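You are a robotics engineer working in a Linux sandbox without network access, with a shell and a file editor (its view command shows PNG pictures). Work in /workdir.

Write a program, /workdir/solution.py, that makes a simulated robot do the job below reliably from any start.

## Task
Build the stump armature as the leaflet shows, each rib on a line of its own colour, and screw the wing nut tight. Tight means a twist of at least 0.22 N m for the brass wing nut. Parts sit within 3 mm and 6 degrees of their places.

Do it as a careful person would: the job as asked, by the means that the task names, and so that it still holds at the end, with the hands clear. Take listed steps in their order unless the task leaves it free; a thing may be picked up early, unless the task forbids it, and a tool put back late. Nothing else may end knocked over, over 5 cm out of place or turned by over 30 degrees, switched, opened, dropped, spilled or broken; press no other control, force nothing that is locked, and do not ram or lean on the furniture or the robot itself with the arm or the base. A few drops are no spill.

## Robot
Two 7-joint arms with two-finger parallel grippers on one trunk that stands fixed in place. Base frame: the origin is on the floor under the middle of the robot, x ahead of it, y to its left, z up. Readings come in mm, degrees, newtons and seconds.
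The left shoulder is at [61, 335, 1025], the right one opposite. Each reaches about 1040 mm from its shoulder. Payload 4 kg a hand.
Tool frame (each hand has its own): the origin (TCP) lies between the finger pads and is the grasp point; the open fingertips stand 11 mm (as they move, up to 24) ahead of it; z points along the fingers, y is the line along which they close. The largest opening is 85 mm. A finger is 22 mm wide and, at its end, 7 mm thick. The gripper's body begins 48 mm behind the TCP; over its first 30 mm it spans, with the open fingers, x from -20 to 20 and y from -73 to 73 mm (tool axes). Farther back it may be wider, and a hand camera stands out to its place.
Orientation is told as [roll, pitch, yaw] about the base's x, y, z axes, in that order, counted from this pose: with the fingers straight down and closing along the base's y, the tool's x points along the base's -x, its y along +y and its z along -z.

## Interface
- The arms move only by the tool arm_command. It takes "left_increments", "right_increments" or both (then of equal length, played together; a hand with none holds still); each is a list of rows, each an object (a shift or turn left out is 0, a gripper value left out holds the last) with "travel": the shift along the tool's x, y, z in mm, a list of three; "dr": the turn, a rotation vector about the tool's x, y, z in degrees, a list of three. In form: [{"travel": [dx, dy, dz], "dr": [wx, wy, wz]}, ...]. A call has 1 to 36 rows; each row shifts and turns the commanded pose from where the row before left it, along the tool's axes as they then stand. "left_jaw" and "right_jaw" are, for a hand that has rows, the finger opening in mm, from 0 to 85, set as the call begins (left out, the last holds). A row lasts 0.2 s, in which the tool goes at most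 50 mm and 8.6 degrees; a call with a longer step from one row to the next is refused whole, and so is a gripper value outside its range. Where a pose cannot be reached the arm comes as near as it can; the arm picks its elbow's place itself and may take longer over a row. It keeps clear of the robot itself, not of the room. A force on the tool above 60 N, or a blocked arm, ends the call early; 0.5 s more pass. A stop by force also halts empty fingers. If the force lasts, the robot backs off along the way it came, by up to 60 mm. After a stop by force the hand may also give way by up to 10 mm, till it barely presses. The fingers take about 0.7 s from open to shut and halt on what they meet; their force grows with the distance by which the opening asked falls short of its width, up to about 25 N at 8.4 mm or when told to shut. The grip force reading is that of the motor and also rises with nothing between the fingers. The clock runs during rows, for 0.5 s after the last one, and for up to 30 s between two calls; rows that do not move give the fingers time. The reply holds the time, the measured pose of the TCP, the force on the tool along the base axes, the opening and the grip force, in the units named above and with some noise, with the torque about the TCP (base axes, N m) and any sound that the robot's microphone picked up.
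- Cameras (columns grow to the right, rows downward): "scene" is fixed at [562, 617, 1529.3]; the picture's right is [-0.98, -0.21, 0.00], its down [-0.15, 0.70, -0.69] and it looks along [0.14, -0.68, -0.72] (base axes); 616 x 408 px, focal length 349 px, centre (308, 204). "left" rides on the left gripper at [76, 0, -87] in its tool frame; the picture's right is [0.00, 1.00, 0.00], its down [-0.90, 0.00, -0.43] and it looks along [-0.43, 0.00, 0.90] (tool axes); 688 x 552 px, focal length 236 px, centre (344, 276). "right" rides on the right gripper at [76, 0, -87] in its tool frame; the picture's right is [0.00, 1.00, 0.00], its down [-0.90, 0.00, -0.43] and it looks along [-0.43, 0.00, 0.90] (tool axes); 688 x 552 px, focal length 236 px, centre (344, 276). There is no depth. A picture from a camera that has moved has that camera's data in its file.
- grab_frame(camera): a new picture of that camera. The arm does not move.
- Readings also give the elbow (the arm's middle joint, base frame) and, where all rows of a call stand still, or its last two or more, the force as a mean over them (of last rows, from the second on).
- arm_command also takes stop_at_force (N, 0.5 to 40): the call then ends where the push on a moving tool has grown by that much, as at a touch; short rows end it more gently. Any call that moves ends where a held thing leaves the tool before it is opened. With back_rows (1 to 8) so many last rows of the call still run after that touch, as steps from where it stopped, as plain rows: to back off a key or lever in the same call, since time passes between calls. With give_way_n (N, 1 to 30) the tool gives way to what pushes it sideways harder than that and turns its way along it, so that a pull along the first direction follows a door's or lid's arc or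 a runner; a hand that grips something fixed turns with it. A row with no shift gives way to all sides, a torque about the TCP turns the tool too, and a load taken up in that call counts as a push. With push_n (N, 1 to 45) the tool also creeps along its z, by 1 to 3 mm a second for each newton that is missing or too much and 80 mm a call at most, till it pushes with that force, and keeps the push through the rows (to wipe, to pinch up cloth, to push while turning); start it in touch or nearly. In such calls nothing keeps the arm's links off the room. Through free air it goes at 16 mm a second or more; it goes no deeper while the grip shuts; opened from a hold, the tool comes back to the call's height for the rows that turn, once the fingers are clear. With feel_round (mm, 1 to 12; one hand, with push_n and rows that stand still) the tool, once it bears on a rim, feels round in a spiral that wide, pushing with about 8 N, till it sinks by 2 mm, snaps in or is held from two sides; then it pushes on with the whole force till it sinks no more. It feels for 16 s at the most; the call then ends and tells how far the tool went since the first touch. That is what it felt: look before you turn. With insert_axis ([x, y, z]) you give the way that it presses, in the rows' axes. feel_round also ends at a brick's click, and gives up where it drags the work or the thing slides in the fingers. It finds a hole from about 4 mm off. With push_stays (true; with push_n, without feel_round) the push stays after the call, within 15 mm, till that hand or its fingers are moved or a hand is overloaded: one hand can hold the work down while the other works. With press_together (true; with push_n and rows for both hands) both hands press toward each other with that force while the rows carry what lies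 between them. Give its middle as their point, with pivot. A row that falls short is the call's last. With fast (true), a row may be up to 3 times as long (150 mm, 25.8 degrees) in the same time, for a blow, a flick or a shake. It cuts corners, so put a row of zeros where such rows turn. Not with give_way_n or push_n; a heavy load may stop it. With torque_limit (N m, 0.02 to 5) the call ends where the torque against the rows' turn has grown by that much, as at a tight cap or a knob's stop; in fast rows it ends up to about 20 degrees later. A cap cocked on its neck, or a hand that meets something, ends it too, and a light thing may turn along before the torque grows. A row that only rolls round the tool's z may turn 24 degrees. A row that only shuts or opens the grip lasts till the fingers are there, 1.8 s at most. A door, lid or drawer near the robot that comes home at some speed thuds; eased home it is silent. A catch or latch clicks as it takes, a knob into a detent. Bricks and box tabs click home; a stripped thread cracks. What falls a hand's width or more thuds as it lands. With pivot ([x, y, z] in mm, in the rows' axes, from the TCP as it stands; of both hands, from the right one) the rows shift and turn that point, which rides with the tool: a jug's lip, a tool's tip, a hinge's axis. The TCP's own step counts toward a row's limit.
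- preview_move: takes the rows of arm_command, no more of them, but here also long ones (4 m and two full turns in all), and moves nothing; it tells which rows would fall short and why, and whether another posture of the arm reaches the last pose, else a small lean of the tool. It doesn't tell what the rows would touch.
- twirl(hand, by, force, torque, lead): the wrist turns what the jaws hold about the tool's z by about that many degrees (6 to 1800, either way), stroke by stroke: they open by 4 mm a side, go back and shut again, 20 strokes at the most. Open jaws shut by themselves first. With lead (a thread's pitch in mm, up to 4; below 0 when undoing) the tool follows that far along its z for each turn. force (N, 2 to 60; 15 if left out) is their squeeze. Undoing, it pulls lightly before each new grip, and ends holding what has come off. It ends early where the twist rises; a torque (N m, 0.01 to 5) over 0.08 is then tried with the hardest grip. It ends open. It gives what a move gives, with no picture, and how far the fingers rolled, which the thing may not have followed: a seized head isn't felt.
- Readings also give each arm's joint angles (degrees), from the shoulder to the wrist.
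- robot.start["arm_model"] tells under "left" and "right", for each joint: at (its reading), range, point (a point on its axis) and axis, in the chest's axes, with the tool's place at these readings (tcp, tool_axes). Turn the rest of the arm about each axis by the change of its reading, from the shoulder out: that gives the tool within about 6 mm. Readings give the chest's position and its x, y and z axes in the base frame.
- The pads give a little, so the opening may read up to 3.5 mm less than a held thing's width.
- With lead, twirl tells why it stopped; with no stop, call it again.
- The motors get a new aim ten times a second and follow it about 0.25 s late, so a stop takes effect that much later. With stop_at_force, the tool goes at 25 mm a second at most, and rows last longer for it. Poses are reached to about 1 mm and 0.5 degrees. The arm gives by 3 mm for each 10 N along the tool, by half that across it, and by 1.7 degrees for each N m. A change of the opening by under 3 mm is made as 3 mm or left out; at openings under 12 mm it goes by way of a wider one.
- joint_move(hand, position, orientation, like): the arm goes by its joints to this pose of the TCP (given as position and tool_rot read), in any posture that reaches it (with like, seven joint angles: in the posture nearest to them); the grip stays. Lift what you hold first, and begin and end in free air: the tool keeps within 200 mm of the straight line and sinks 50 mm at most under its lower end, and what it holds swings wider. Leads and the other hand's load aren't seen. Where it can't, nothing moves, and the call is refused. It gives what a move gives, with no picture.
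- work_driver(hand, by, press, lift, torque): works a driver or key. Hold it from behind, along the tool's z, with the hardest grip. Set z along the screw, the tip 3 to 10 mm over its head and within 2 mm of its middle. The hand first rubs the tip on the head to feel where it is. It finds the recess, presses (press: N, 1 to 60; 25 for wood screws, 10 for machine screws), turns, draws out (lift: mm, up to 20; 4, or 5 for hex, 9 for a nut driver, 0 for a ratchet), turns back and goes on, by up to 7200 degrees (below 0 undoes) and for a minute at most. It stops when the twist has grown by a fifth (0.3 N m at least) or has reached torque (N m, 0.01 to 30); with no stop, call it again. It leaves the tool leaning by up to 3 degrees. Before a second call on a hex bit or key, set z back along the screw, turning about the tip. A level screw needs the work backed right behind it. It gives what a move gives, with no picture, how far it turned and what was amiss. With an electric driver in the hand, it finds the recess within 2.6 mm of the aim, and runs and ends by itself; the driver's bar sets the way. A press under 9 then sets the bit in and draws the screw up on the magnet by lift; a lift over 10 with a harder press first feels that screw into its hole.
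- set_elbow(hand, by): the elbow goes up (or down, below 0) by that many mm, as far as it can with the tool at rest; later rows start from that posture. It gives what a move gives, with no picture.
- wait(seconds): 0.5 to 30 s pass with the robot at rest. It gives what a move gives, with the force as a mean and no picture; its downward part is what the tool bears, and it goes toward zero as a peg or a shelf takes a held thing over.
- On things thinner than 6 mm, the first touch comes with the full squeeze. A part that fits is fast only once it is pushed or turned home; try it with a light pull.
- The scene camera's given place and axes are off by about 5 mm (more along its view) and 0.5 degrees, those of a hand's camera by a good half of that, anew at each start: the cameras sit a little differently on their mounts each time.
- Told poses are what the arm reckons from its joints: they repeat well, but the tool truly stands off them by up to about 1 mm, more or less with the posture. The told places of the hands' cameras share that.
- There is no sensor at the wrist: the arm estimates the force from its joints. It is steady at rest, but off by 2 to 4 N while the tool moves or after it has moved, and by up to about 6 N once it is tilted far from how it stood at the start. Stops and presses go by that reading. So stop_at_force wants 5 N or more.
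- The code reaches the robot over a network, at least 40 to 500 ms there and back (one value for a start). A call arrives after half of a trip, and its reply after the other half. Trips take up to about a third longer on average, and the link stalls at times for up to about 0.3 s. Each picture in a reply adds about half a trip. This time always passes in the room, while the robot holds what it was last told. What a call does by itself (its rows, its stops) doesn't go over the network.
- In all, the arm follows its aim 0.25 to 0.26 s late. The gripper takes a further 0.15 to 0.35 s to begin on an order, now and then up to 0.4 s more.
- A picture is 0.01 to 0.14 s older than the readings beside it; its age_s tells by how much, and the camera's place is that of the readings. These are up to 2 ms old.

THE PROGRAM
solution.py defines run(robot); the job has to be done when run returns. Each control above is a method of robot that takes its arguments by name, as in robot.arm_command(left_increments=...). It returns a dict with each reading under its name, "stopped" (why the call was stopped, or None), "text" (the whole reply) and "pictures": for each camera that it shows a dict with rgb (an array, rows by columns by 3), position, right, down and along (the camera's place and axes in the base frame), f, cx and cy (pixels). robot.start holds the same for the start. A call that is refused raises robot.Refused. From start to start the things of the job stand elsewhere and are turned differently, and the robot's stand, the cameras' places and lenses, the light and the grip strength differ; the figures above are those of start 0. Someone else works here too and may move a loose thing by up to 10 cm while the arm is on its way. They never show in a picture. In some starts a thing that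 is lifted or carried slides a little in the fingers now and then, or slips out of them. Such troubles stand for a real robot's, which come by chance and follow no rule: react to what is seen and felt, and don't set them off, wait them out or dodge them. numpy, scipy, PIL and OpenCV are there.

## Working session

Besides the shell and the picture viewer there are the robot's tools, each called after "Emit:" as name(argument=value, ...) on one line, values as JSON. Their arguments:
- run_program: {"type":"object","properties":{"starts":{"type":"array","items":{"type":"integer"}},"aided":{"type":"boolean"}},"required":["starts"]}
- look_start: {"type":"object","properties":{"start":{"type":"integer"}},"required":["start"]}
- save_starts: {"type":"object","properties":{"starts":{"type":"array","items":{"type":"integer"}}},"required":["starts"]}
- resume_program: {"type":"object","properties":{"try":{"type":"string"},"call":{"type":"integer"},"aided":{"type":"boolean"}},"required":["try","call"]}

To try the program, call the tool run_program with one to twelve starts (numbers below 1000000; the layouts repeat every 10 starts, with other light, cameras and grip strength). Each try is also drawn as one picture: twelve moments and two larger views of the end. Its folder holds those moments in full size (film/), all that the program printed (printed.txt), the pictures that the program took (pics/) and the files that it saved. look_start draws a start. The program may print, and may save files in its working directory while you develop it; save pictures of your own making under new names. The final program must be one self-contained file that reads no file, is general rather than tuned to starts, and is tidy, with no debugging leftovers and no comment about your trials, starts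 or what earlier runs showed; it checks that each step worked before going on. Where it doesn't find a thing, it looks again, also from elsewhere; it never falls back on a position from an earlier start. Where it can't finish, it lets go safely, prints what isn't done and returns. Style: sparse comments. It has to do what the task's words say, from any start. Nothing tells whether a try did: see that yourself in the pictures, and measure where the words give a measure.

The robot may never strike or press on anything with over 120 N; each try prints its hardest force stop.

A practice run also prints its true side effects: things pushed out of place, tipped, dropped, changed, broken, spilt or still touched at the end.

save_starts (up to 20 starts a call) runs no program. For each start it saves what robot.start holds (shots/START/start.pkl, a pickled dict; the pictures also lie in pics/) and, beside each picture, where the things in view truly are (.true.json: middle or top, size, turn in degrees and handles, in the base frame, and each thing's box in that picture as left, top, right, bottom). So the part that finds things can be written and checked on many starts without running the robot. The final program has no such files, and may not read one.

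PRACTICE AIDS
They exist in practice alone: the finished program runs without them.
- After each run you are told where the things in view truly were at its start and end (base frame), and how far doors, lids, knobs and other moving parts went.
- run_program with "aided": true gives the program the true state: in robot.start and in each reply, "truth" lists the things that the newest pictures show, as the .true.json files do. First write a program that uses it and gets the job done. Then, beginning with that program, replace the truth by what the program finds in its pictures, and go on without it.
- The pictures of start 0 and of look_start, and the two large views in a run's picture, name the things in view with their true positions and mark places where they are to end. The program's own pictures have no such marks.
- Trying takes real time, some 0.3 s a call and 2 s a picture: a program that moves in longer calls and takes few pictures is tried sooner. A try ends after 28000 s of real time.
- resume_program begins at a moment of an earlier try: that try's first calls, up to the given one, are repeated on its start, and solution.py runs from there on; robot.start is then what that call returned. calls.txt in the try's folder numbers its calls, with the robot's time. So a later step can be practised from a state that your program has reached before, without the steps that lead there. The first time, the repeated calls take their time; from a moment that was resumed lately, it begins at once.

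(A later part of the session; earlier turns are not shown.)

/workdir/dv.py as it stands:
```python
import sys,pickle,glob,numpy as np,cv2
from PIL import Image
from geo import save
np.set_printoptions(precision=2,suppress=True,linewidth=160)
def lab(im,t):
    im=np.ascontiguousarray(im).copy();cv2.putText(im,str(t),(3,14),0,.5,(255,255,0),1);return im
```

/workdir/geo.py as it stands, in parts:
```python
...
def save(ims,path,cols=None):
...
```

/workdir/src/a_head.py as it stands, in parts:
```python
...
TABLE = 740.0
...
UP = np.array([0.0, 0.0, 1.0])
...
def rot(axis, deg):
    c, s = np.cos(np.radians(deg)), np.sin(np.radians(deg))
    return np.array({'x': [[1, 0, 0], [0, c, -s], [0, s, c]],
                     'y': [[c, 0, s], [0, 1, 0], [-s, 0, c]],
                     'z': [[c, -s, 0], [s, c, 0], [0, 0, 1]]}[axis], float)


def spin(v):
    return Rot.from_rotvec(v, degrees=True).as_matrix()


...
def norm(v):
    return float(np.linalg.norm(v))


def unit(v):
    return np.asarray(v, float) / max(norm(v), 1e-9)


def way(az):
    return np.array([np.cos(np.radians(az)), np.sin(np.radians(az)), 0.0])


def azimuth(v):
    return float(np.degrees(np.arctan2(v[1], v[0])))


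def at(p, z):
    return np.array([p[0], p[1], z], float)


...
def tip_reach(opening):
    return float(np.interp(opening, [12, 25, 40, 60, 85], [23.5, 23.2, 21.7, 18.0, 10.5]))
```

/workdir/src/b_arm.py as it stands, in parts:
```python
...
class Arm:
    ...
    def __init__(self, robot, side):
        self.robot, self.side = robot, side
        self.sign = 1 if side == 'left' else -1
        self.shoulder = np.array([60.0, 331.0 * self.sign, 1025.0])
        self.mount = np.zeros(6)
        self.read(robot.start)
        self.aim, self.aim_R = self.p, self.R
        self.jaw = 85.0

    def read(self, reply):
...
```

View /workdir/v/a.png

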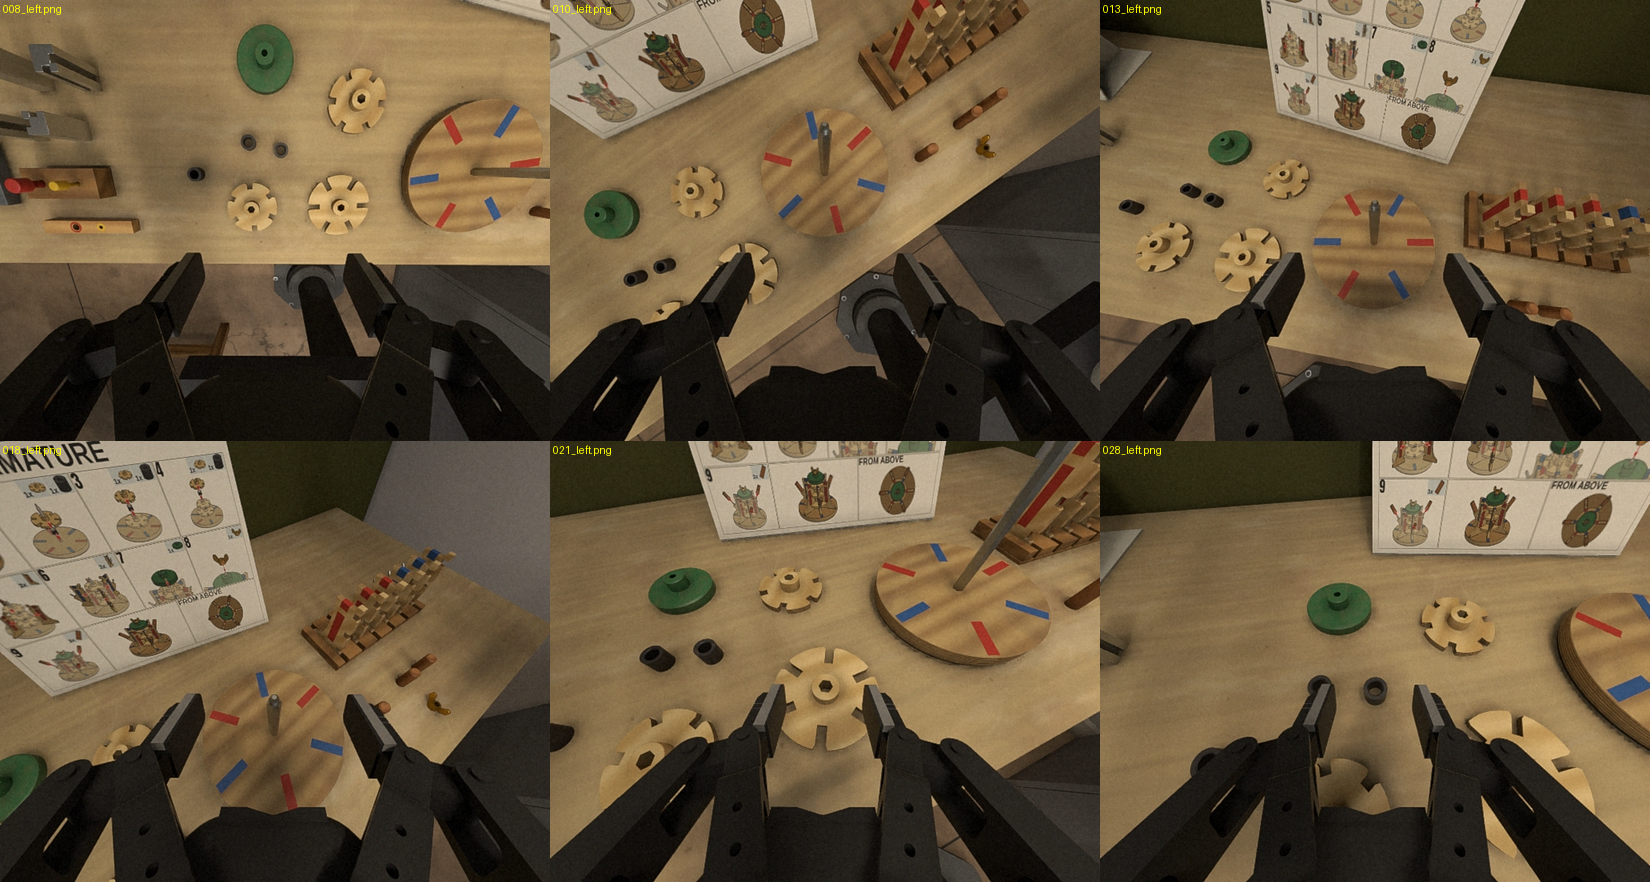

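View /workdir/v/b.png

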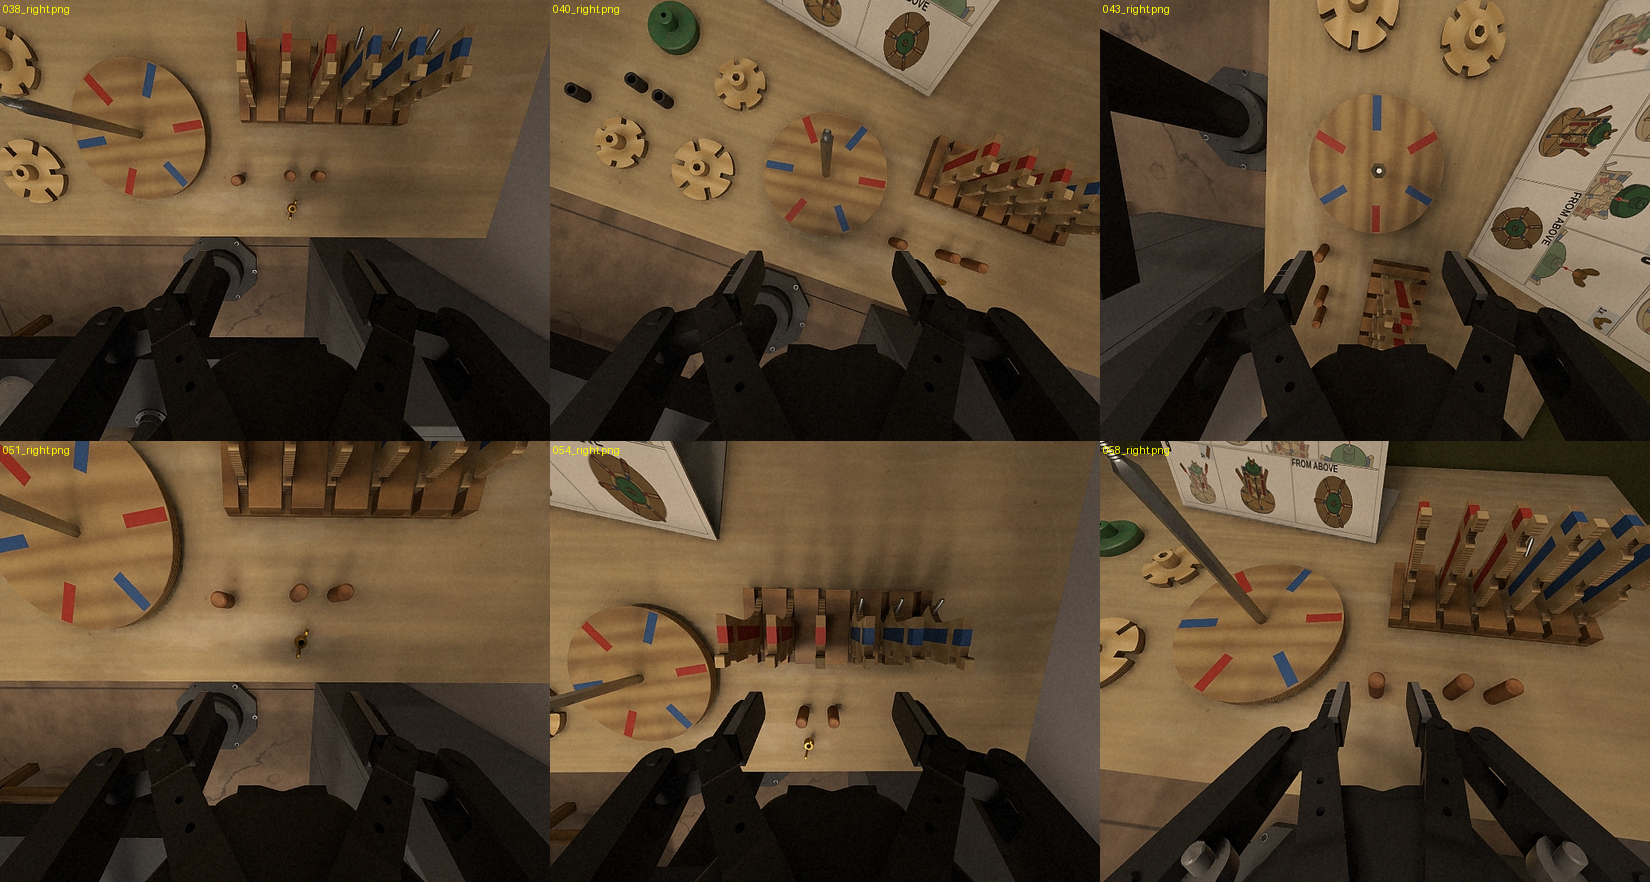

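```bash
cd /workdir; cat > src/c_view.py <<'EOF'
# ---------------------------------------------------------------- pictures

def lookup(image, uv, outside=0.0):
    flat = np.asarray(uv, np.float32).reshape(-1, 2)
    n = len(flat)
    grid = np.pad(flat, ((0, -n % 512 or 512), (0, 0))).reshape(-1, 512, 2)
    found = cv2.remap(image, grid, None, cv2.INTER_LINEAR, borderValue=(outside,) * 3)
    return found.reshape(-1, *image.shape[2:])[:n].reshape(np.shape(uv)[:-1] + image.shape[2:])


class View:
    """A picture of a hand camera; colours are taken relative to the table's."""

    def __init__(self, pic, arm):
        self.p, self.R, self.width = arm.p, arm.R, arm.width
        self.f, self.mid = pic['f'], np.array([pic['cx'], pic['cy']]) - 0.5
        self.told = np.array(pic['position'], float), np.array([pic[k] for k in ('right', 'down', 'along')]).T
        self.remount(arm.mount)
        rgb = cv2.GaussianBlur(np.asarray(pic['rgb'], np.float32), (0, 0), 0.7)
        self.free = self.past_hand(rgb.shape[:2])
        if arm.wood is None:
            uv = self.project(np.mgrid[540:820:8, -500:400:8, TABLE:TABLE + 1].reshape(3, -1).T)
            arm.wood = np.median(lookup(rgb, uv)[lookup(self.free, uv) > 0.9], axis=0)
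        rgb = rgb / arm.wood
        self.rgb = rgb / np.percentile(rgb[::4, ::4, 1][self.free[::4, ::4] > 0], 70).astype(np.float32)
        r, g, b = np.log(cv2.GaussianBlur(self.rgb, (0, 0), 0.6) + 0.06).transpose(2, 0, 1)
        self.warm, self.cool, self.light = r - g, b - g, g

    def remount(self, mount):
        self.C = self.told[0] + self.R @ mount[:3]
        self.M = spin(self.R @ mount[3:]) @ self.told[1]

    def project(self, P):
        q = (np.asarray(P, float) - self.C) @ self.M
        return self.mid + self.f * q[..., :2] / np.maximum(q[..., 2:], 1e-3)

    def ray(self, uv):
        q = (np.asarray(uv, float) - self.mid) / self.f
        return np.concatenate([q, np.ones_like(q[..., :1])], -1) @ self.M.T

    def hit(self, uv, z):
        d = self.ray(uv)
        return self.C + d * (z - self.C[2]) / np.minimum(d[..., 2:], -1e-3)

    def past_hand(self, shape):
        free = np.ones(shape, np.float32)
        tip, y = tip_reach(self.width), self.width / 2
        parts = [[(38, 0, -75), (38, 45, -75), (18, 0, -48), (18, 30, -48), (-30, 0, -48), (-30, 45, -75)],
                 [(x, y + dy, tip + dz) for x in (-12, 12) for dy, dz in ((-1, 1), (9, 1), (-1, -40), (17, -40))],
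                 [(x, v, z) for x in (-20, 20) for v, z in ((y + 4, tip - 40), (y + 28, tip - 46), (8, -80), (70, -80))]]
        for side in (1, -1):
            for part in parts:
                uv = self.project(self.p + np.array(part) * [1, side, 1] @ self.R.T)
                cv2.fillConvexPoly(free, cv2.convexHull(np.round(uv).astype(np.int32)), 0)
        return free

    def sees(self, P):
        return lookup(self.free, self.project(P)) > 0.9

    def plan(self, image, z, box, cell):
        """The image as it lies on the level z; rows run along x and columns along y."""
        x, y = np.mgrid[box[0]:box[1]:cell, box[2]:box[3]:cell]
        uv = self.project(np.stack([x, y, np.full(x.shape, z)], -1))
        return cv2.remap(image, uv.astype(np.float32), None, cv2.INTER_LINEAR)


EOF
sed -i 's/        self.mount = np.zeros(6)/        self.mount, self.wood = np.zeros(6), None/' src/b_arm.py
cat > ld.py <<'EOF'
from dv import *
import glob as _g
for _f in sorted(_g.glob('/workdir/src/[a-y]_*.py')): exec(compile(open(_f).read(),_f,'exec'))
class FA:
    def __init__(s,side): s.side=side;s.mount=np.zeros(6);s.wood=None
def load(path):
    LOG,tr=pickle.load(open(path,'rb'))[:2]
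    arms={'left':FA('left'),'right':FA('right')};out=[]
    for side,pic,p,R,w,tag in LOG:
        a=arms[side];a.p,a.R,a.width=p,R,w
        v=View(pic,a);v.tag=tag;v.side=side;v.raw=pic['rgb'];v.arm=a;out.append(v)
    return out,tr,arms
S6=[10,11,12,13,14,15,16,18]
def T(tr,name): return [t for t in tr if name in t['name']]
def pick(vs,side,tag): return [v for v in vs if v.side==side and v.tag.startswith(tag)]
def u8(x,lo,hi): return (np.clip((x-lo)/(hi-lo),0,1)*255).astype(np.uint8)
EOF
cat > t1.py <<'EOF'
from ld import *
for s in S6:
    vs,tr,arms=load('runs/006_start%d/log.pkl'%s)
    B=T(tr,'base')[0];b=at(B['centre'],762)
    for side in ('left','right'):
        v=pick(vs,side,'base0')[0]
        def col(P):
            uv=v.project(P);return np.array([lookup(i,uv[None])[0] for i in (v.warm,v.cool,v.light)])
        print(s,side[0],arms[side].wood.round(),'red',col(b+82*way(B['yaw'])),'blue',col(b+82*way(B['yaw']+180)),'deck',col(b+82*way(B['yaw']+90)),end=' ')
        v=pick(vs,side,'survey')[0]
        for n in (('spacer',) if side=='left' else ('stub',)):
            for t in T(tr,n)[:2]: print(n,col(at(t['centre'],t['foot_top_z'][1]-2)),end=' ')
        print()
vs,tr,arms=load('runs/006_start10/log.pkl')
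ims=[]
for v in (pick(vs,'left','base1')[0],pick(vs,'left','large')[0],pick(vs,'right','branch')[0]):
    im=u8(v.rgb**.6,0,1.3);im[cv2.Canny(u8(v.free,0,1),50,100)>0]=(255,0,0);ims.append(im[250:])
save(ims,'v/a.png',3)
EOF
python3 t1.py
```

```text
10 l [166. 133.  89.] red [ 0.78  0.13 -0.68] blue [-0.48  0.7  -0.5 ] deck [ 0.03 -0.05  0.05] spacer [ 0.    0.06 -0.72] spacer [-0.03  0.06 -0.81] 
10 r [132. 101.  65.] red [ 0.73  0.13 -0.67] blue [-0.51  0.74 -0.31] deck [ 0.01 -0.06  0.01] stub [ 0.13 -0.02  0.04] stub [ 0.14 -0.06 -0.15] 
11 l [190. 153. 106.] red [ 0.75  0.1  -0.72] blue [-0.39  0.64 -0.42] deck [ 0.07 -0.08 -0.13] spacer [ 0.02  0.03 -1.01] spacer [-0.01  0.   -0.75] 
11 r [138. 114.  81.] red [ 0.68  0.14 -0.67] blue [-0.46  0.7  -0.32] deck [ 0.   -0.04  0.02] stub [ 0.14 -0.01 -0.01] stub [ 0.15 -0.03  0.  ] 
12 l [186. 149. 103.] red [ 0.76  0.15 -0.68] blue [-0.43  0.68 -0.37] deck [ 0.05 -0.05 -0.04] spacer [ 0.02  0.1  -1.82] spacer [-0.01  0.05 -0.68] 
12 r [161. 129.  89.] red [ 0.49  0.06 -0.51] blue [-0.41  0.66 -0.32] deck [-0.02 -0.05  0.01] stub [ 0.14 -0.04 -0.06] stub [ 0.11  0.01 -0.03] 
13 l [132. 109.  77.] red [ 0.73  0.14 -0.61] blue [-0.47  0.68 -0.3 ] deck [ 0.05 -0.06 -0.09] spacer [-0.02  0.07 -0.78] spacer [-0.03  0.06 -0.77] 
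13 r [135. 108.  72.] red [ 0.71  0.17 -0.62] blue [-0.51  0.71 -0.31] deck [ 0.01 -0.05 -0.02] stub [ 0.14 -0.03  0.01] stub [ 0.15 -0.02 -0.21] 
14 l [165. 139. 103.] red [ 0.73  0.11 -0.67] blue [-0.44  0.65 -0.43] deck [ 0.05 -0.06 -0.05] spacer [ 0.01  0.   -0.63] spacer [ 0.02 -0.02 -0.96] 
14 r [139. 113.  83.] red [ 0.69  0.16 -0.75] blue [-0.48  0.66 -0.3 ] deck [-0.   -0.05 -0.04] stub [ 0.13  0.01 -0.06] stub [ 0.12 -0.06 -0.01] 
15 l [167. 138.  96.] red [ 0.43  0.02 -0.33] blue [-0.38  0.65 -0.33] deck [ 0.03 -0.06  0.06] spacer [ 0.08  0.03 -1.68] spacer [-0.03  0.09 -0.72] 
15 r [176. 138.  95.] red [ 0.62  0.16 -0.56] blue [-0.49  0.68 -0.27] deck [-0.02 -0.05  0.06] stub [ 0.12  0.   -0.05] stub [ 0.13 -0.03 -0.1 ] 
16 l [151. 120.  82.] red [ 0.76  0.14 -0.7 ] blue [-0.42  0.67 -0.35] deck [ 0.05 -0.06 -0.03] spacer [-0.02  0.04 -0.61] spacer [-0.02  0.05 -0.73] 
16 r [158. 125.  89.] red [ 0.69  0.15 -0.7 ] blue [-0.48  0.67 -0.33] deck [ 0.   -0.06 -0.01] stub [ 0.13 -0.03 -0.  ] stub [ 0.13 -0.01 -0.05] 
18 l [145. 114.  75.] red [ 0.78  0.11 -0.68] blue [-0.46  0.67 -0.41] deck [ 0.04 -0.07 -0.02] spacer [ 0.02 -0.03 -1.01] spacer [-0.01  0.03 -0.71] 
18 r [138. 106.  70.] red [ 0.7   0.09 -0.76] blue [-0.5   0.68 -0.4 ] deck [ 0.02 -0.07 -0.09] stub [ 0.15 -0.04 -0.04] stub [ 0.15 -0.06 -0.09] 
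```

View /workdir/v/a.png

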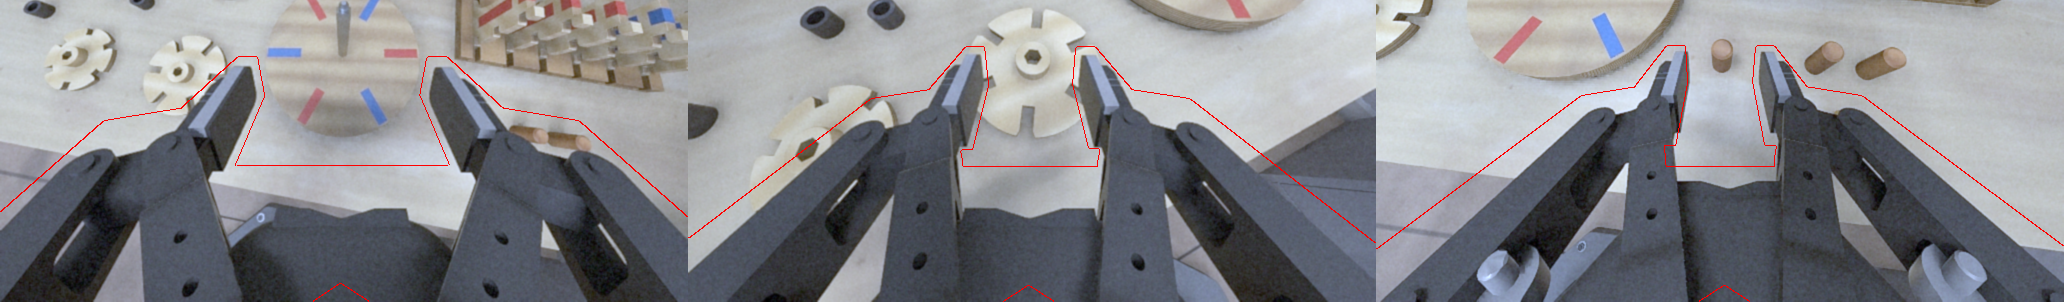

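```bash
cd /workdir; python3 - <<'EOF'
s=open('src/c_view.py').read()
s=s.replace("((y + 4, tip - 40), (y + 28, tip - 46), (8, -80), (70, -80))","((y, tip - 42), (y + 26, tip - 46), (8, -80), (70, -80))")
s=s.replace("        free = np.ones(shape, np.float32)\n","        free = np.ones(shape, np.float32)\n        free[int(self.mid[1] + 0.8 * self.f):] = 0\n")
open('src/c_view.py','w').write(s)
EOF
cat > src/d_shape.py <<'EOF'
# ---------------------------------------------------------------- shapes and their fit to pictures

def ring(radius, sides=36, start=0.0):
    return np.array([radius * way(start + a)[:2] for a in np.arange(sides) * 360 / sides])


def prism(outline, low, high, origin=(0, 0, 0), axes=np.eye(3), hole=False):
    return np.array(outline, float), low, high, np.array(origin, float), np.array(axes, float), hole


class Shape:
    """A union of prisms (outlines run counterclockwise; a prism of no height is paint)."""

    def __init__(self, *prisms, pitch=2.5):
        rows = []
        for outline, low, high, origin, axes, hole in prisms:
            corners = np.pad(outline, ((0, 0), (0, 1)))
            sides = np.roll(corners, -1, 0) - corners
            normals = np.array([unit(np.cross(s, UP)) for s in sides]) * (-1 if hole else 1)
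            local = []
            for i, (corner, side, normal) in enumerate(zip(corners, sides, normals)):
                for z, face in ((high, UP), (low, -UP))[:1 + (high > low)]:
                    for k in self.spread(norm(side), pitch):
                        local.append([corner + k * side + z * UP, unit(side), face, normal if high > low else face, 0])
                if high > low and not hole:
                    for k in self.spread(high - low, pitch):
                        local.append([corner + (low + k * (high - low)) * UP, UP, normal, normals[i - 1],
                                      normal @ normals[i - 1] > 0.9])
            rows += [np.concatenate([origin + axes @ r[0], *(axes @ v for v in r[1:4]), r[4:]]) for r in local]
        self.points, self.tangents, self.n1, self.n2, smooth = np.split(np.array(rows), [3, 6, 9, 12], 1)
        self.smooth = smooth[:, 0] > 0
        self.corner = np.floor(self.points.min(0)) - 2
        cells = self.corner + np.moveaxis(np.indices((self.points.max(0) + 4 - self.corner).astype(int)), 0, -1)
        solid = np.zeros(cells.shape[:3], bool)
        for outline, low, high, origin, axes, hole in prisms:
            q = (cells - origin) @ axes
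            stencil = cv2.fillPoly(np.zeros((1200, 1200), np.uint8), [np.round(outline * 4 + 600).astype(np.int32)], 1)
            i = np.clip(np.round(q[..., :2] * 4 + 600).astype(int), 0, 1199)
            within = (stencil[i[..., 1], i[..., 0]] > 0) & (q[..., 2] >= low) & (q[..., 2] <= high) & (high > low)
            solid = solid & ~within if hole else solid | within
        self.solid = ndimage.binary_erosion(solid)
        self.body = cells[::2, ::2, ::2][solid[::2, ::2, ::2]]

    @staticmethod
    def spread(length, pitch):
        n = max(1, round(length / pitch))
        return (np.arange(n) + 0.5) / n

    def covers(self, P, eye):
        """Whether the shape lies between the points and the eye, all in its own frame."""
        d = (eye - P) / np.linalg.norm(eye - P, axis=1, keepdims=True)
        i = np.round(P[:, None] + d[:, None] * np.geomspace(1.5, 130, 36)[:, None] - self.corner).astype(int)
        return self.solid[tuple(np.moveaxis(np.clip(i, 0, np.array(self.solid.shape) - 1), -1, 0))].any(1)

    def edges(self, view, p, R):
        eye = (view.C - p) @ R
        a, b = (np.sum((eye - self.points) * n, 1) > 0 for n in (self.n1, self.n2))
        shown = np.flatnonzero(np.where(self.smooth, a ^ b, a | b))
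        shown = shown[view.sees(p + self.points[shown] @ R.T)]
        shown = shown[~self.covers(self.points[shown], eye)]
        return self.points[shown], self.tangents[shown]


def contrast(view, P, T, reach):
    """The picture's steepness across each edge point, at offsets of up to reach pixels."""
    uv = view.project(P)
    t = view.project(P + 0.5 * T) - uv
    length = np.linalg.norm(t, axis=1, keepdims=True)
    t /= length + 1e-9
    n = t[:, ::-1] * [1, -1]
    s = np.arange(-reach - 1, reach + 1.1, 0.5)
    line = uv[:, None] + n[:, None] * s[:, None]
    profile = sum(lookup(view.rgb, line + k * t[:, None]) for k in (-1, 0, 1)) / 3
    steep = np.linalg.norm(profile[:, 2:] - profile[:, :-2], axis=2) / (profile.mean((1, 2))[:, None] + 0.4)
    return uv, n, s[1:-1], steep * (lookup(view.free, line[:, 1:-1]) > 0.9)


def matches(view, P, T, reach):
    uv, n, s, steep = contrast(view, P, T, reach)
    a, b, c = steep[:, :-2], steep[:, 1:-1], steep[:, 2:]
    worth = np.minimum(b, 0.1 + 0.3 * b) * ((b >= a) & (b > c)) * np.exp(-0.7 * (s[1:-1] / reach) ** 2)
    k = worth.argmax(1)[:, None]
    a, b, c, worth = (np.take_along_axis(v, k, 1)[:, 0] for v in (a, b, c, worth))
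    offset = s[1:-1][k[:, 0]] + 0.25 * (a - c) / np.minimum(a - 2 * b + c, -1e-6) * (worth > 0)
    return uv + n * offset[:, None], n, np.clip((b - 0.02) / 0.05, 0, 1) * (worth > 0), offset


def fit(shape, views, p, R, slack, reaches=(6, 4, 3, 2, 2), arm=None):
    """Move a pose (shift and turn, each axis within its slack) onto the edges in the views.

    With an arm, the mount of its camera is found as well. Returns the pose and the share of edges met.
    """
    slack = np.concatenate([slack, [2.0, 2.0, 2.5, 0.35, 0.35, 0.35] if arm else np.zeros(6)])
    axes = np.flatnonzero(slack)
    x = np.concatenate([np.zeros(6), arm.mount if arm else np.zeros(6)])

    def pose(x):
        for view in views if arm else ():
            view.remount(x[6:])
        return p + x[:3], spin(x[3:6]) @ R

    def misses(x):
        q, Q = pose(x)
        return np.concatenate([np.sum((v.project(q + P @ Q.T) - uv) * n, 1) for v, P, uv, n, _, _ in found])

    for reach in reaches:
        q, Q = pose(x)
        seen = [(v, *shape.edges(v, q, Q)) for v in views]
        found = [(v, P, *matches(v, q + P @ Q.T, T @ Q.T, reach)) for v, P, T in seen if len(P) > 4]
        if not found:
            return p, R, 0.0
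        trust = np.concatenate([f[4] for f in found])
        e = misses(x)
        J = np.array([(misses(x + 0.05 * np.eye(12)[i]) - e) / 0.05 for i in axes]).T.reshape(len(e), -1)
        step, prior = np.zeros(len(axes)), 4 / slack[axes] ** 2
        for scale in (0.6 * reach, 0.4 * reach, 0.25 * reach, 0.25 * reach):
            w = trust / (1 + ((e + J @ step) / scale) ** 2)
            step = -np.linalg.solve(J.T @ (J * w[:, None]) + np.diag(prior), J.T @ (w * e) + prior * x[axes])
        x[axes] += step
    if arm:
        arm.mount = x[6:]
    return *pose(x), float(np.mean(trust * (abs(misses(x)) < 1.0)))


def slotted(radius):
    mouth = np.sqrt(radius ** 2 - 49)
    side = [(34, 4.9), (mouth - 3.5, 4.9), (mouth, 7)]
    gap = np.degrees(np.arcsin(7 / radius))
    tooth = [(x, -y) for x, y in side[::-1]] + side + [radius * way(a)[:2] for a in np.linspace(gap, 60 - gap, 9)[1:-1]]
    outline = np.concatenate([np.array(tooth) @ rot('z', a)[:2, :2].T for a in range(0, 360, 60)])
    return Shape(prism(outline, 0, 8.5), prism(ring(13.5), 8.5, 24), prism(ring(7.2, 6, 30), 0, 24, hole=True))


def box(x0, x1, y0, y1):
    return [(x0, y0), (x1, y0), (x1, y1), (x0, y1)]


LINES = Shape(*(prism(box(58, 106, -6.5, 6.5), 0, 0, axes=rot('z', a)) for a in range(0, 360, 60)))
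LARGE, SMALL = slotted(56), slotted(46)
SPACER = Shape(prism(ring(11.75), 0, 20), prism(ring(7.5, 24), 0, 20, hole=True))
CAP = Shape(prism(ring(41, 48), 0, 14), prism(ring(13.5), 14, 28), prism(ring(3.7, 12), 0, 28, hole=True))
STUB = Shape(prism(ring(9.4, 24), 0, 45))
FLAT = np.array([15, 15, 0, 0, 0, 15.0])
ROUND = np.array([15, 15, 0, 0, 0, 0.0])


EOF
cat >> ld.py <<'EOF'
def overlay(v,items,half=None,sc=4,c=None,size=None):
    c=items[0][1]+items[0][2]@items[0][0].points.mean(0) if c is None else c
    uv=v.project(c);half=half or 50
    x0,y0=np.round(uv-half).astype(int)
    if size: sc=size/(2*half)
    M=np.array([[sc,0,-x0*sc+(sc-1)/2],[0,sc,-y0*sc+(sc-1)/2]])
    im=cv2.warpAffine(u8(np.clip(v.rgb,0,9)**.7,0,1.35),M,(int(2*half*sc),)*2,flags=cv2.INTER_CUBIC)
    for sh,p,R in items:
        P,_=sh.edges(v,p,R)
        if len(P)==0: continue
        for q in v.project(p+P@R.T)@M[:,:2].T+M[:,2]: cv2.circle(im,tuple(np.round(q).astype(int).tolist()),1,(0,255,0),-1)
    return im
EOF
cat > t2.py <<'EOF'
from ld import *
import time
M={}
for s in S6:
    vs,tr,arms=load('runs/006_start%d/log.pkl'%s)
    B=T(tr,'base')[0];b=at(B['centre'],762)
    for side in ('left','right'):
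        V=pick(vs,side,'base')+pick(vs,side,'survey')[:1]
        t=time.time()
        p,R,q=fit(LINES,V,b,rot('z',B['yaw']),FLAT,(6,4,3,2,2,2),arms[side])
        M[s,side]=arms[side].mount
        print(s,side[0],p-b,'%.2f'%(azimuth(R[:,0])-B['yaw']),'q%.2f'%q,arms[side].mount,'| single',[np.round(fit(LINES,[v],p,R,FLAT,(2,2))[0]-p,1)[:2].tolist() for v in V])
pickle.dump(M,open('mounts.pkl','wb'))
print(time.time()-t, np.mean(list(M.values()),0),np.std(list(M.values()),0))
EOF
python3 t2.py
```

```text
10 l [-0.22 -0.85  0.  ] 0.24 q0.98 [-2.58  1.38  6.89  0.34 -0.22 -0.31] | single [[-0.1, -0.2], [0.0, 0.3], [0.2, 0.0], [-0.2, -0.0], [0.1, -0.1]]
10 r [0.45 0.13 0.  ] -0.00 q0.99 [ 2.49 -2.95 -2.58 -0.09 -0.18 -0.06] | single [[0.0, 0.0], [0.0, -0.2], [-0.3, -0.1], [0.2, 0.1], [0.0, 0.2]]
11 l [-1.24 -1.76  0.  ] 0.50 q0.99 [ 2.7   0.36 -1.67  0.28 -0.23 -0.19] | single [[0.1, 0.1], [-0.1, 0.3], [0.0, 0.1], [-0.1, -0.6], [-0.1, -0.2]]
11 r [0.64 0.65 0.  ] 0.36 q0.98 [-0.55  2.42  1.04 -0.11 -0.36  0.04] | single [[0.3, -0.3], [-0.1, -0.1], [-0.1, 0.0], [0.0, 0.1], [-0.1, 0.1]]
12 l [-0.29 -0.03  0.  ] 0.42 q0.95 [ 0.33  1.42 -0.23  0.31 -0.14  0.03] | single [[-0.5, -0.6], [-0.1, 0.6], [0.3, 0.2], [-0.1, -0.2], [0.2, -0.0]]
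12 r [0.94 1.17 0.  ] 0.18 q0.97 [-1.67 -3.3   7.78 -0.62 -0.53  0.09] | single [[0.3, 0.3], [0.1, -0.3], [-0.5, -0.2], [0.1, 0.1], [-0.0, 0.3]]
13 l [-1.55  0.67  0.  ] 0.46 q0.95 [ 1.64  2.91 -2.41  0.14 -0.1  -0.22] | single [[-0.2, 0.2], [-0.0, 0.1], [0.1, -0.2], [0.1, 0.0], [0.0, -0.1]]
13 r [0.49 0.34 0.  ] 0.15 q0.95 [-0.76 -0.25  4.75 -0.24 -0.09 -0.07] | single [[0.3, -0.2], [0.0, -0.1], [-0.2, -0.1], [-0.0, 0.2], [-0.1, 0.2]]
14 l [-0.   -0.99  0.  ] 0.37 q0.93 [ 0.88  0.79 -0.03  0.23 -0.08  0.14] | single [[0.4, 0.3], [-0.0, 0.4], [0.1, 0.2], [-0.3, -0.8], [-0.2, -0.2]]
14 r [-2.22  0.54  0.  ] 0.17 q0.98 [-0.82 -4.31 10.52 -0.42 -0.31  0.14] | single [[-0.2, -0.4], [-0.4, 0.1], [-0.1, 0.3], [0.5, -0.7], [0.3, 0.2]]
15 l [1.14 0.58 0.  ] 0.58 q0.96 [ 0.64  2.72 -1.02 -0.1  -0.36  0.22] | single [[-0.0, 0.4], [0.1, 0.1], [0.1, -0.2], [-0.1, -0.1], [-0.0, -0.1]]
15 r [ 1.27 -0.93  0.  ] 0.38 q0.96 [ 2.88 -2.36  1.25 -0.3  -0.35  0.06] | single [[0.6, 0.0], [-0.1, -0.5], [-0.8, -0.0], [0.3, 0.2], [-0.1, 0.3]]
16 l [-0.44  1.12  0.  ] 0.45 q0.98 [-0.33 -2.03  0.56  0.04 -0.08 -0.04] | single [[-0.2, -0.1], [0.1, -0.1], [0.1, -0.2], [-0.1, 0.5], [0.1, -0.0]]
16 r [1.07 0.09 0.  ] 0.26 q0.99 [ 0.95  0.67 -0.88 -0.09 -0.11  0.16] | single [[0.1, 0.0], [-0.0, -0.2], [-0.2, -0.1], [0.1, 0.0], [-0.0, 0.1]]
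18 l [1.51 1.1  0.  ] -0.24 q0.97 [ 1.28  0.69  2.67 -0.04 -0.08 -0.08] | single [[0.2, 0.3], [0.0, 0.1], [-0.1, -0.0], [-0.1, -0.2], [-0.1, -0.1]]
18 r [ 0.12 -0.58  0.  ] -0.42 q0.98 [ 3.9  -2.28  1.39 -0.07 -0.17 -0.35] | single [[0.2, -0.4], [-0.2, -0.2], [-0.3, 0.1], [0.2, 0.2], [0.0, 0.3]]
0.08064985275268555 [ 0.69 -0.26  1.75 -0.05 -0.21 -0.03] [1.72 2.23 3.72 0.26 0.13 0.17]
```

```bash
cd /workdir; cat > t3.py <<'EOF'
from ld import *
M=pickle.load(open('mounts.pkl','rb'))
ims=[]
for s in S6:
    vs,tr,arms=load('runs/006_start%d/log.pkl'%s)
    for side in ('right',):
        v=pick(vs,side,'base0')[0];v.remount(M[s,side])
        # plane x=+11 of the tool, y across, z up
        y,z=np.meshgrid(np.arange(-80,80,.25),np.arange(20,-50,-.25))
        P=v.p+np.stack([np.full(y.shape,11.),y,z],-1)@v.R.T
        im=u8(cv2.remap(v.rgb,v.project(P).astype(np.float32),None,cv2.INTER_CUBIC).clip(0)**.5,0,1.1)
        for yy in (-42.5,42.5): im[:,int((yy+80)*4)]=(255,0,0)
        for zz in (10,-28): im[int((20-zz)*4)]=(255,0,0)
        ims.append(lab(im,'%d %s %s'%(s,side,M[s,side].round(1))))
save(ims,'v/a.png',3)
EOF
python3 t3.py
```

```text
(no output)
```

View /workdir/v/a.png

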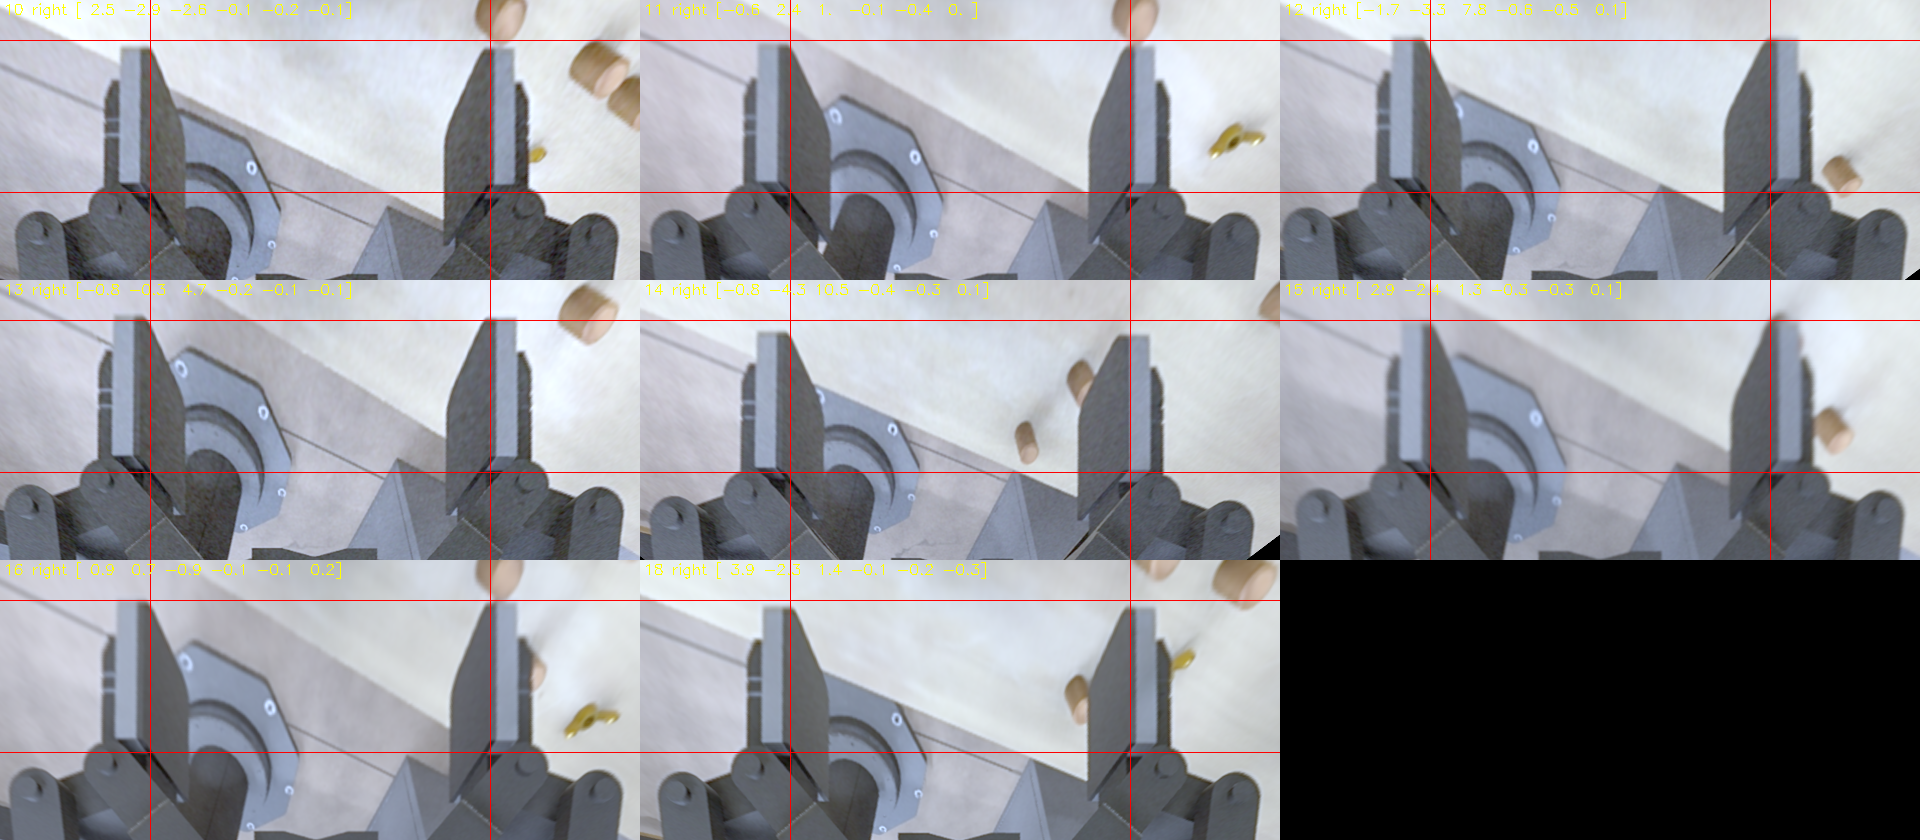

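```bash
cd /workdir; cat > t4.py <<'EOF'
from ld import *
import copy
M=pickle.load(open('mounts.pkl','rb'))
D={}
for s in S6:
    vs,tr,arms=load('runs/006_start%d/log.pkl'%s)
    B=T(tr,'base')[0];b=at(B['centre'],762)
    for side in ('left','right'):
        V=pick(vs,side,'base')+pick(vs,side,'survey')[:1]
        for v in V: v.remount(M[s,side]);v.f0=v.f;v.free0=v.free
        p,R,q=fit(LINES,V,b,rot('z',B['yaw']),FLAT)
        D[s,side]=V,b,B['yaw'],np.r_[M[s,side],p[:2]-b[:2],azimuth(R[:,0])-B['yaw'],0,0]
def pads(g):
    yi,yo,zt,zb=g[:4];P=[];Tn=[]
    for sg in (1,-1):
        for a,b in (((11,yi,zb),(11,yi,zt)),((11,yo,zt-8),(11,yo,zt)),((11,yi,zt),(11,yo,zt)),((11,yi,zb),(11,yo,zb)),((-11,yi,zt-25),(-11,yi,zt)),((-11,yi,zt),(11,yi,zt))):
            a=np.array(a)*[1,sg,1];b=np.array(b)*[1,sg,1]
            for k in np.linspace(.2,.8,6): P.append(a+k*(b-a));Tn.append(unit(b-a))
    return np.array(P),np.array(Tn)
def lines(g):
    r0,r1,w=g[4:7];P=[];Tn=[]
    for az in range(0,360,60):
        c=np.pad(np.array(box(r0,r1,-w,w)),((0,0),(0,1)))@rot('z',az).T
        for i in range(4):
            a,b=c[i],c[(i+1)%4]
            for k in np.linspace(.15,.85,3 if i%2 else 8): P.append(a+k*(b-a));Tn.append(unit(b-a))
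    return np.array(P),np.array(Tn)
def pts(key,x,g):
    V,b,yaw,_=D[key];out=[]
    Pp,Tp=pads(g);Pl,Tl=lines(g);R=rot('z',yaw+x[8])
    for v in V:
        v.remount(x[:6]);v.f=v.f0*(1+x[10]/100)
        out.append((v,b+[x[6],x[7],x[9]]+Pl@R.T,Tl@R.T,1));out.append((v,v.p+Pp@v.R.T,Tp@v.R.T,0))
    return out
for mode,pz,pf in (('plain',.01,.001),('z',3,.001),('f',.01,2),('zf',3,2)):
  g=np.array([43.5,49.5,9,-26,58,106,6.5]);X={k:D[k][3].copy() for k in D}
  pr=np.array([3,3,5,.35,.35,.35,10,10,10,pz,pf])
  for it,reach in enumerate((5,4,3,2,2,2,2)):
    H=np.zeros((7,7));h=np.zeros(7);keep={};rms=[]
    for key in D:
        x=X[key];F=[]
        for v,P,Tn,m in pts(key,x,g):
            v.free=v.free0 if m else np.ones_like(v.free0)
            F.append(matches(v,P,Tn,reach))
        def res(x,g): return np.concatenate([np.sum((v.project(P)-f[0])*f[1],1) for (v,P,_,_),f in zip(pts(key,x,g),F)])
        e=res(x,g);w=np.concatenate([f[2] for f in F])/(1+(e/(.3*reach))**2)/4
        J=np.array([(res(x+.01*d,g)-e)/.01 for d in np.eye(11)]).T;G=np.array([(res(x,g+.01*d)-e)/.01 for d in np.eye(7)]).T
        A=J.T@(J*w[:,None])+np.diag(1/pr**2);a=J.T@(w*e)+x/pr**2;Bm=J.T@(G*w[:,None])
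        H+=G.T@(G*w[:,None])-Bm.T@np.linalg.solve(A,Bm);h+=G.T@(w*e)-Bm.T@np.linalg.solve(A,a);keep[key]=A,a,Bm
        rms.append(np.sqrt((w*e*e).sum()/w.sum()))
    dg=-np.linalg.solve(H,h);g=g+dg
    for key,(A,a,Bm) in keep.items(): X[key]=X[key]-np.linalg.solve(A,a+Bm@dg)
  XX=np.array(list(X.values()))
  print(mode,g,'rms',np.mean(rms).round(3));print(' mean',XX.mean(0),'\n std',XX.std(0))
  if mode in('zf',): print(XX)
EOF
python3 t4.py
```

```text
plain [ 42.98  49.38   8.85 -25.47  58.35 105.23   6.38] rms 0.353
 mean [ 0.5  -0.1   2.25 -0.02 -0.2  -0.03  0.16  0.07  0.25  0.    0.  ] 
 std [2.21 2.03 3.84 0.18 0.16 0.19 0.98 0.81 0.27 0.   0.  ]
z [ 42.86  49.26   7.96 -26.33  58.21 104.95   6.36] rms 0.325
 mean [ 0.2  -0.06  1.42 -0.02 -0.08 -0.02 -0.01  0.04  0.24  1.66  0.  ] 
 std [2.14 2.02 3.82 0.15 0.16 0.18 0.95 0.79 0.25 0.67 0.  ]
f [ 43.06  49.49   8.71 -25.77  58.35 105.22   6.38] rms 0.351
 mean [ 0.77 -0.07  1.62 -0.01 -0.19 -0.02  0.16  0.08  0.25  0.    0.24] 
 std [2.15 2.03 3.89 0.17 0.15 0.19 0.98 0.81 0.26 0.   0.21]
zf [ 42.87  49.22   7.92 -26.37  58.21 104.95   6.36] rms 0.326
 mean [ 0.15 -0.07  1.42 -0.02 -0.07 -0.02 -0.    0.04  0.24  1.68 -0.01] 
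 std [2.09 2.05 3.84 0.15 0.16 0.18 0.95 0.8  0.25 0.64 0.17]
[[-2.99 -0.01  6.45  0.11 -0.1  -0.35 -0.2  -0.73  0.16  1.22  0.23]
 [ 2.21 -2.19 -3.33  0.07 -0.07 -0.09  0.29  0.05  0.08  1.76  0.12]
 [ 3.12 -0.98 -1.9   0.01 -0.19 -0.13 -1.21 -1.66  0.34  2.49 -0.1 ]
 [-1.72  3.64  0.59  0.13 -0.12  0.03  0.53  0.56  0.45  1.89  0.08]
 [ 1.23  1.47  0.18  0.27 -0.29  0.06 -0.35 -0.11  0.39  0.35 -0.03]
 [-3.84 -1.99  7.13 -0.36 -0.09  0.09  0.79  1.09  0.28  2.63 -0.01]
 [ 3.32  1.83 -1.76 -0.08 -0.32 -0.21 -1.46  0.68  0.36  1.73 -0.15]
 [-1.83  0.76  4.35 -0.04  0.13 -0.05  0.4   0.27  0.19  1.7   0.04]
 [ 0.64  0.13 -1.12  0.07  0.08  0.18 -0.13 -0.92  0.24  1.99  0.16]
 [-1.86 -2.88 10.99 -0.14 -0.14  0.16 -2.3   0.52  0.22  1.5  -0.11]
 [ 0.09  3.2  -1.42 -0.12 -0.23  0.31  0.87  0.52  0.5   1.18 -0.12]
 [ 1.38 -2.4   0.64 -0.25 -0.07  0.01  1.02 -1.02  0.48  2.61 -0.26]
 [ 0.14 -2.43  1.43 -0.06 -0.19 -0.04 -0.46  1.04  0.43  0.36 -0.1 ]
 [-0.1   1.82 -2.63  0.13  0.2   0.15  0.96  0.03  0.37  1.83  0.41]
 [-0.05  0.87  2.24 -0.1   0.17 -0.01  1.2   1.02 -0.35  1.7  -0.17]
 [ 2.71 -1.9   0.92  0.03  0.06 -0.38 -0.02 -0.64 -0.35  1.92 -0.1 ]]
```

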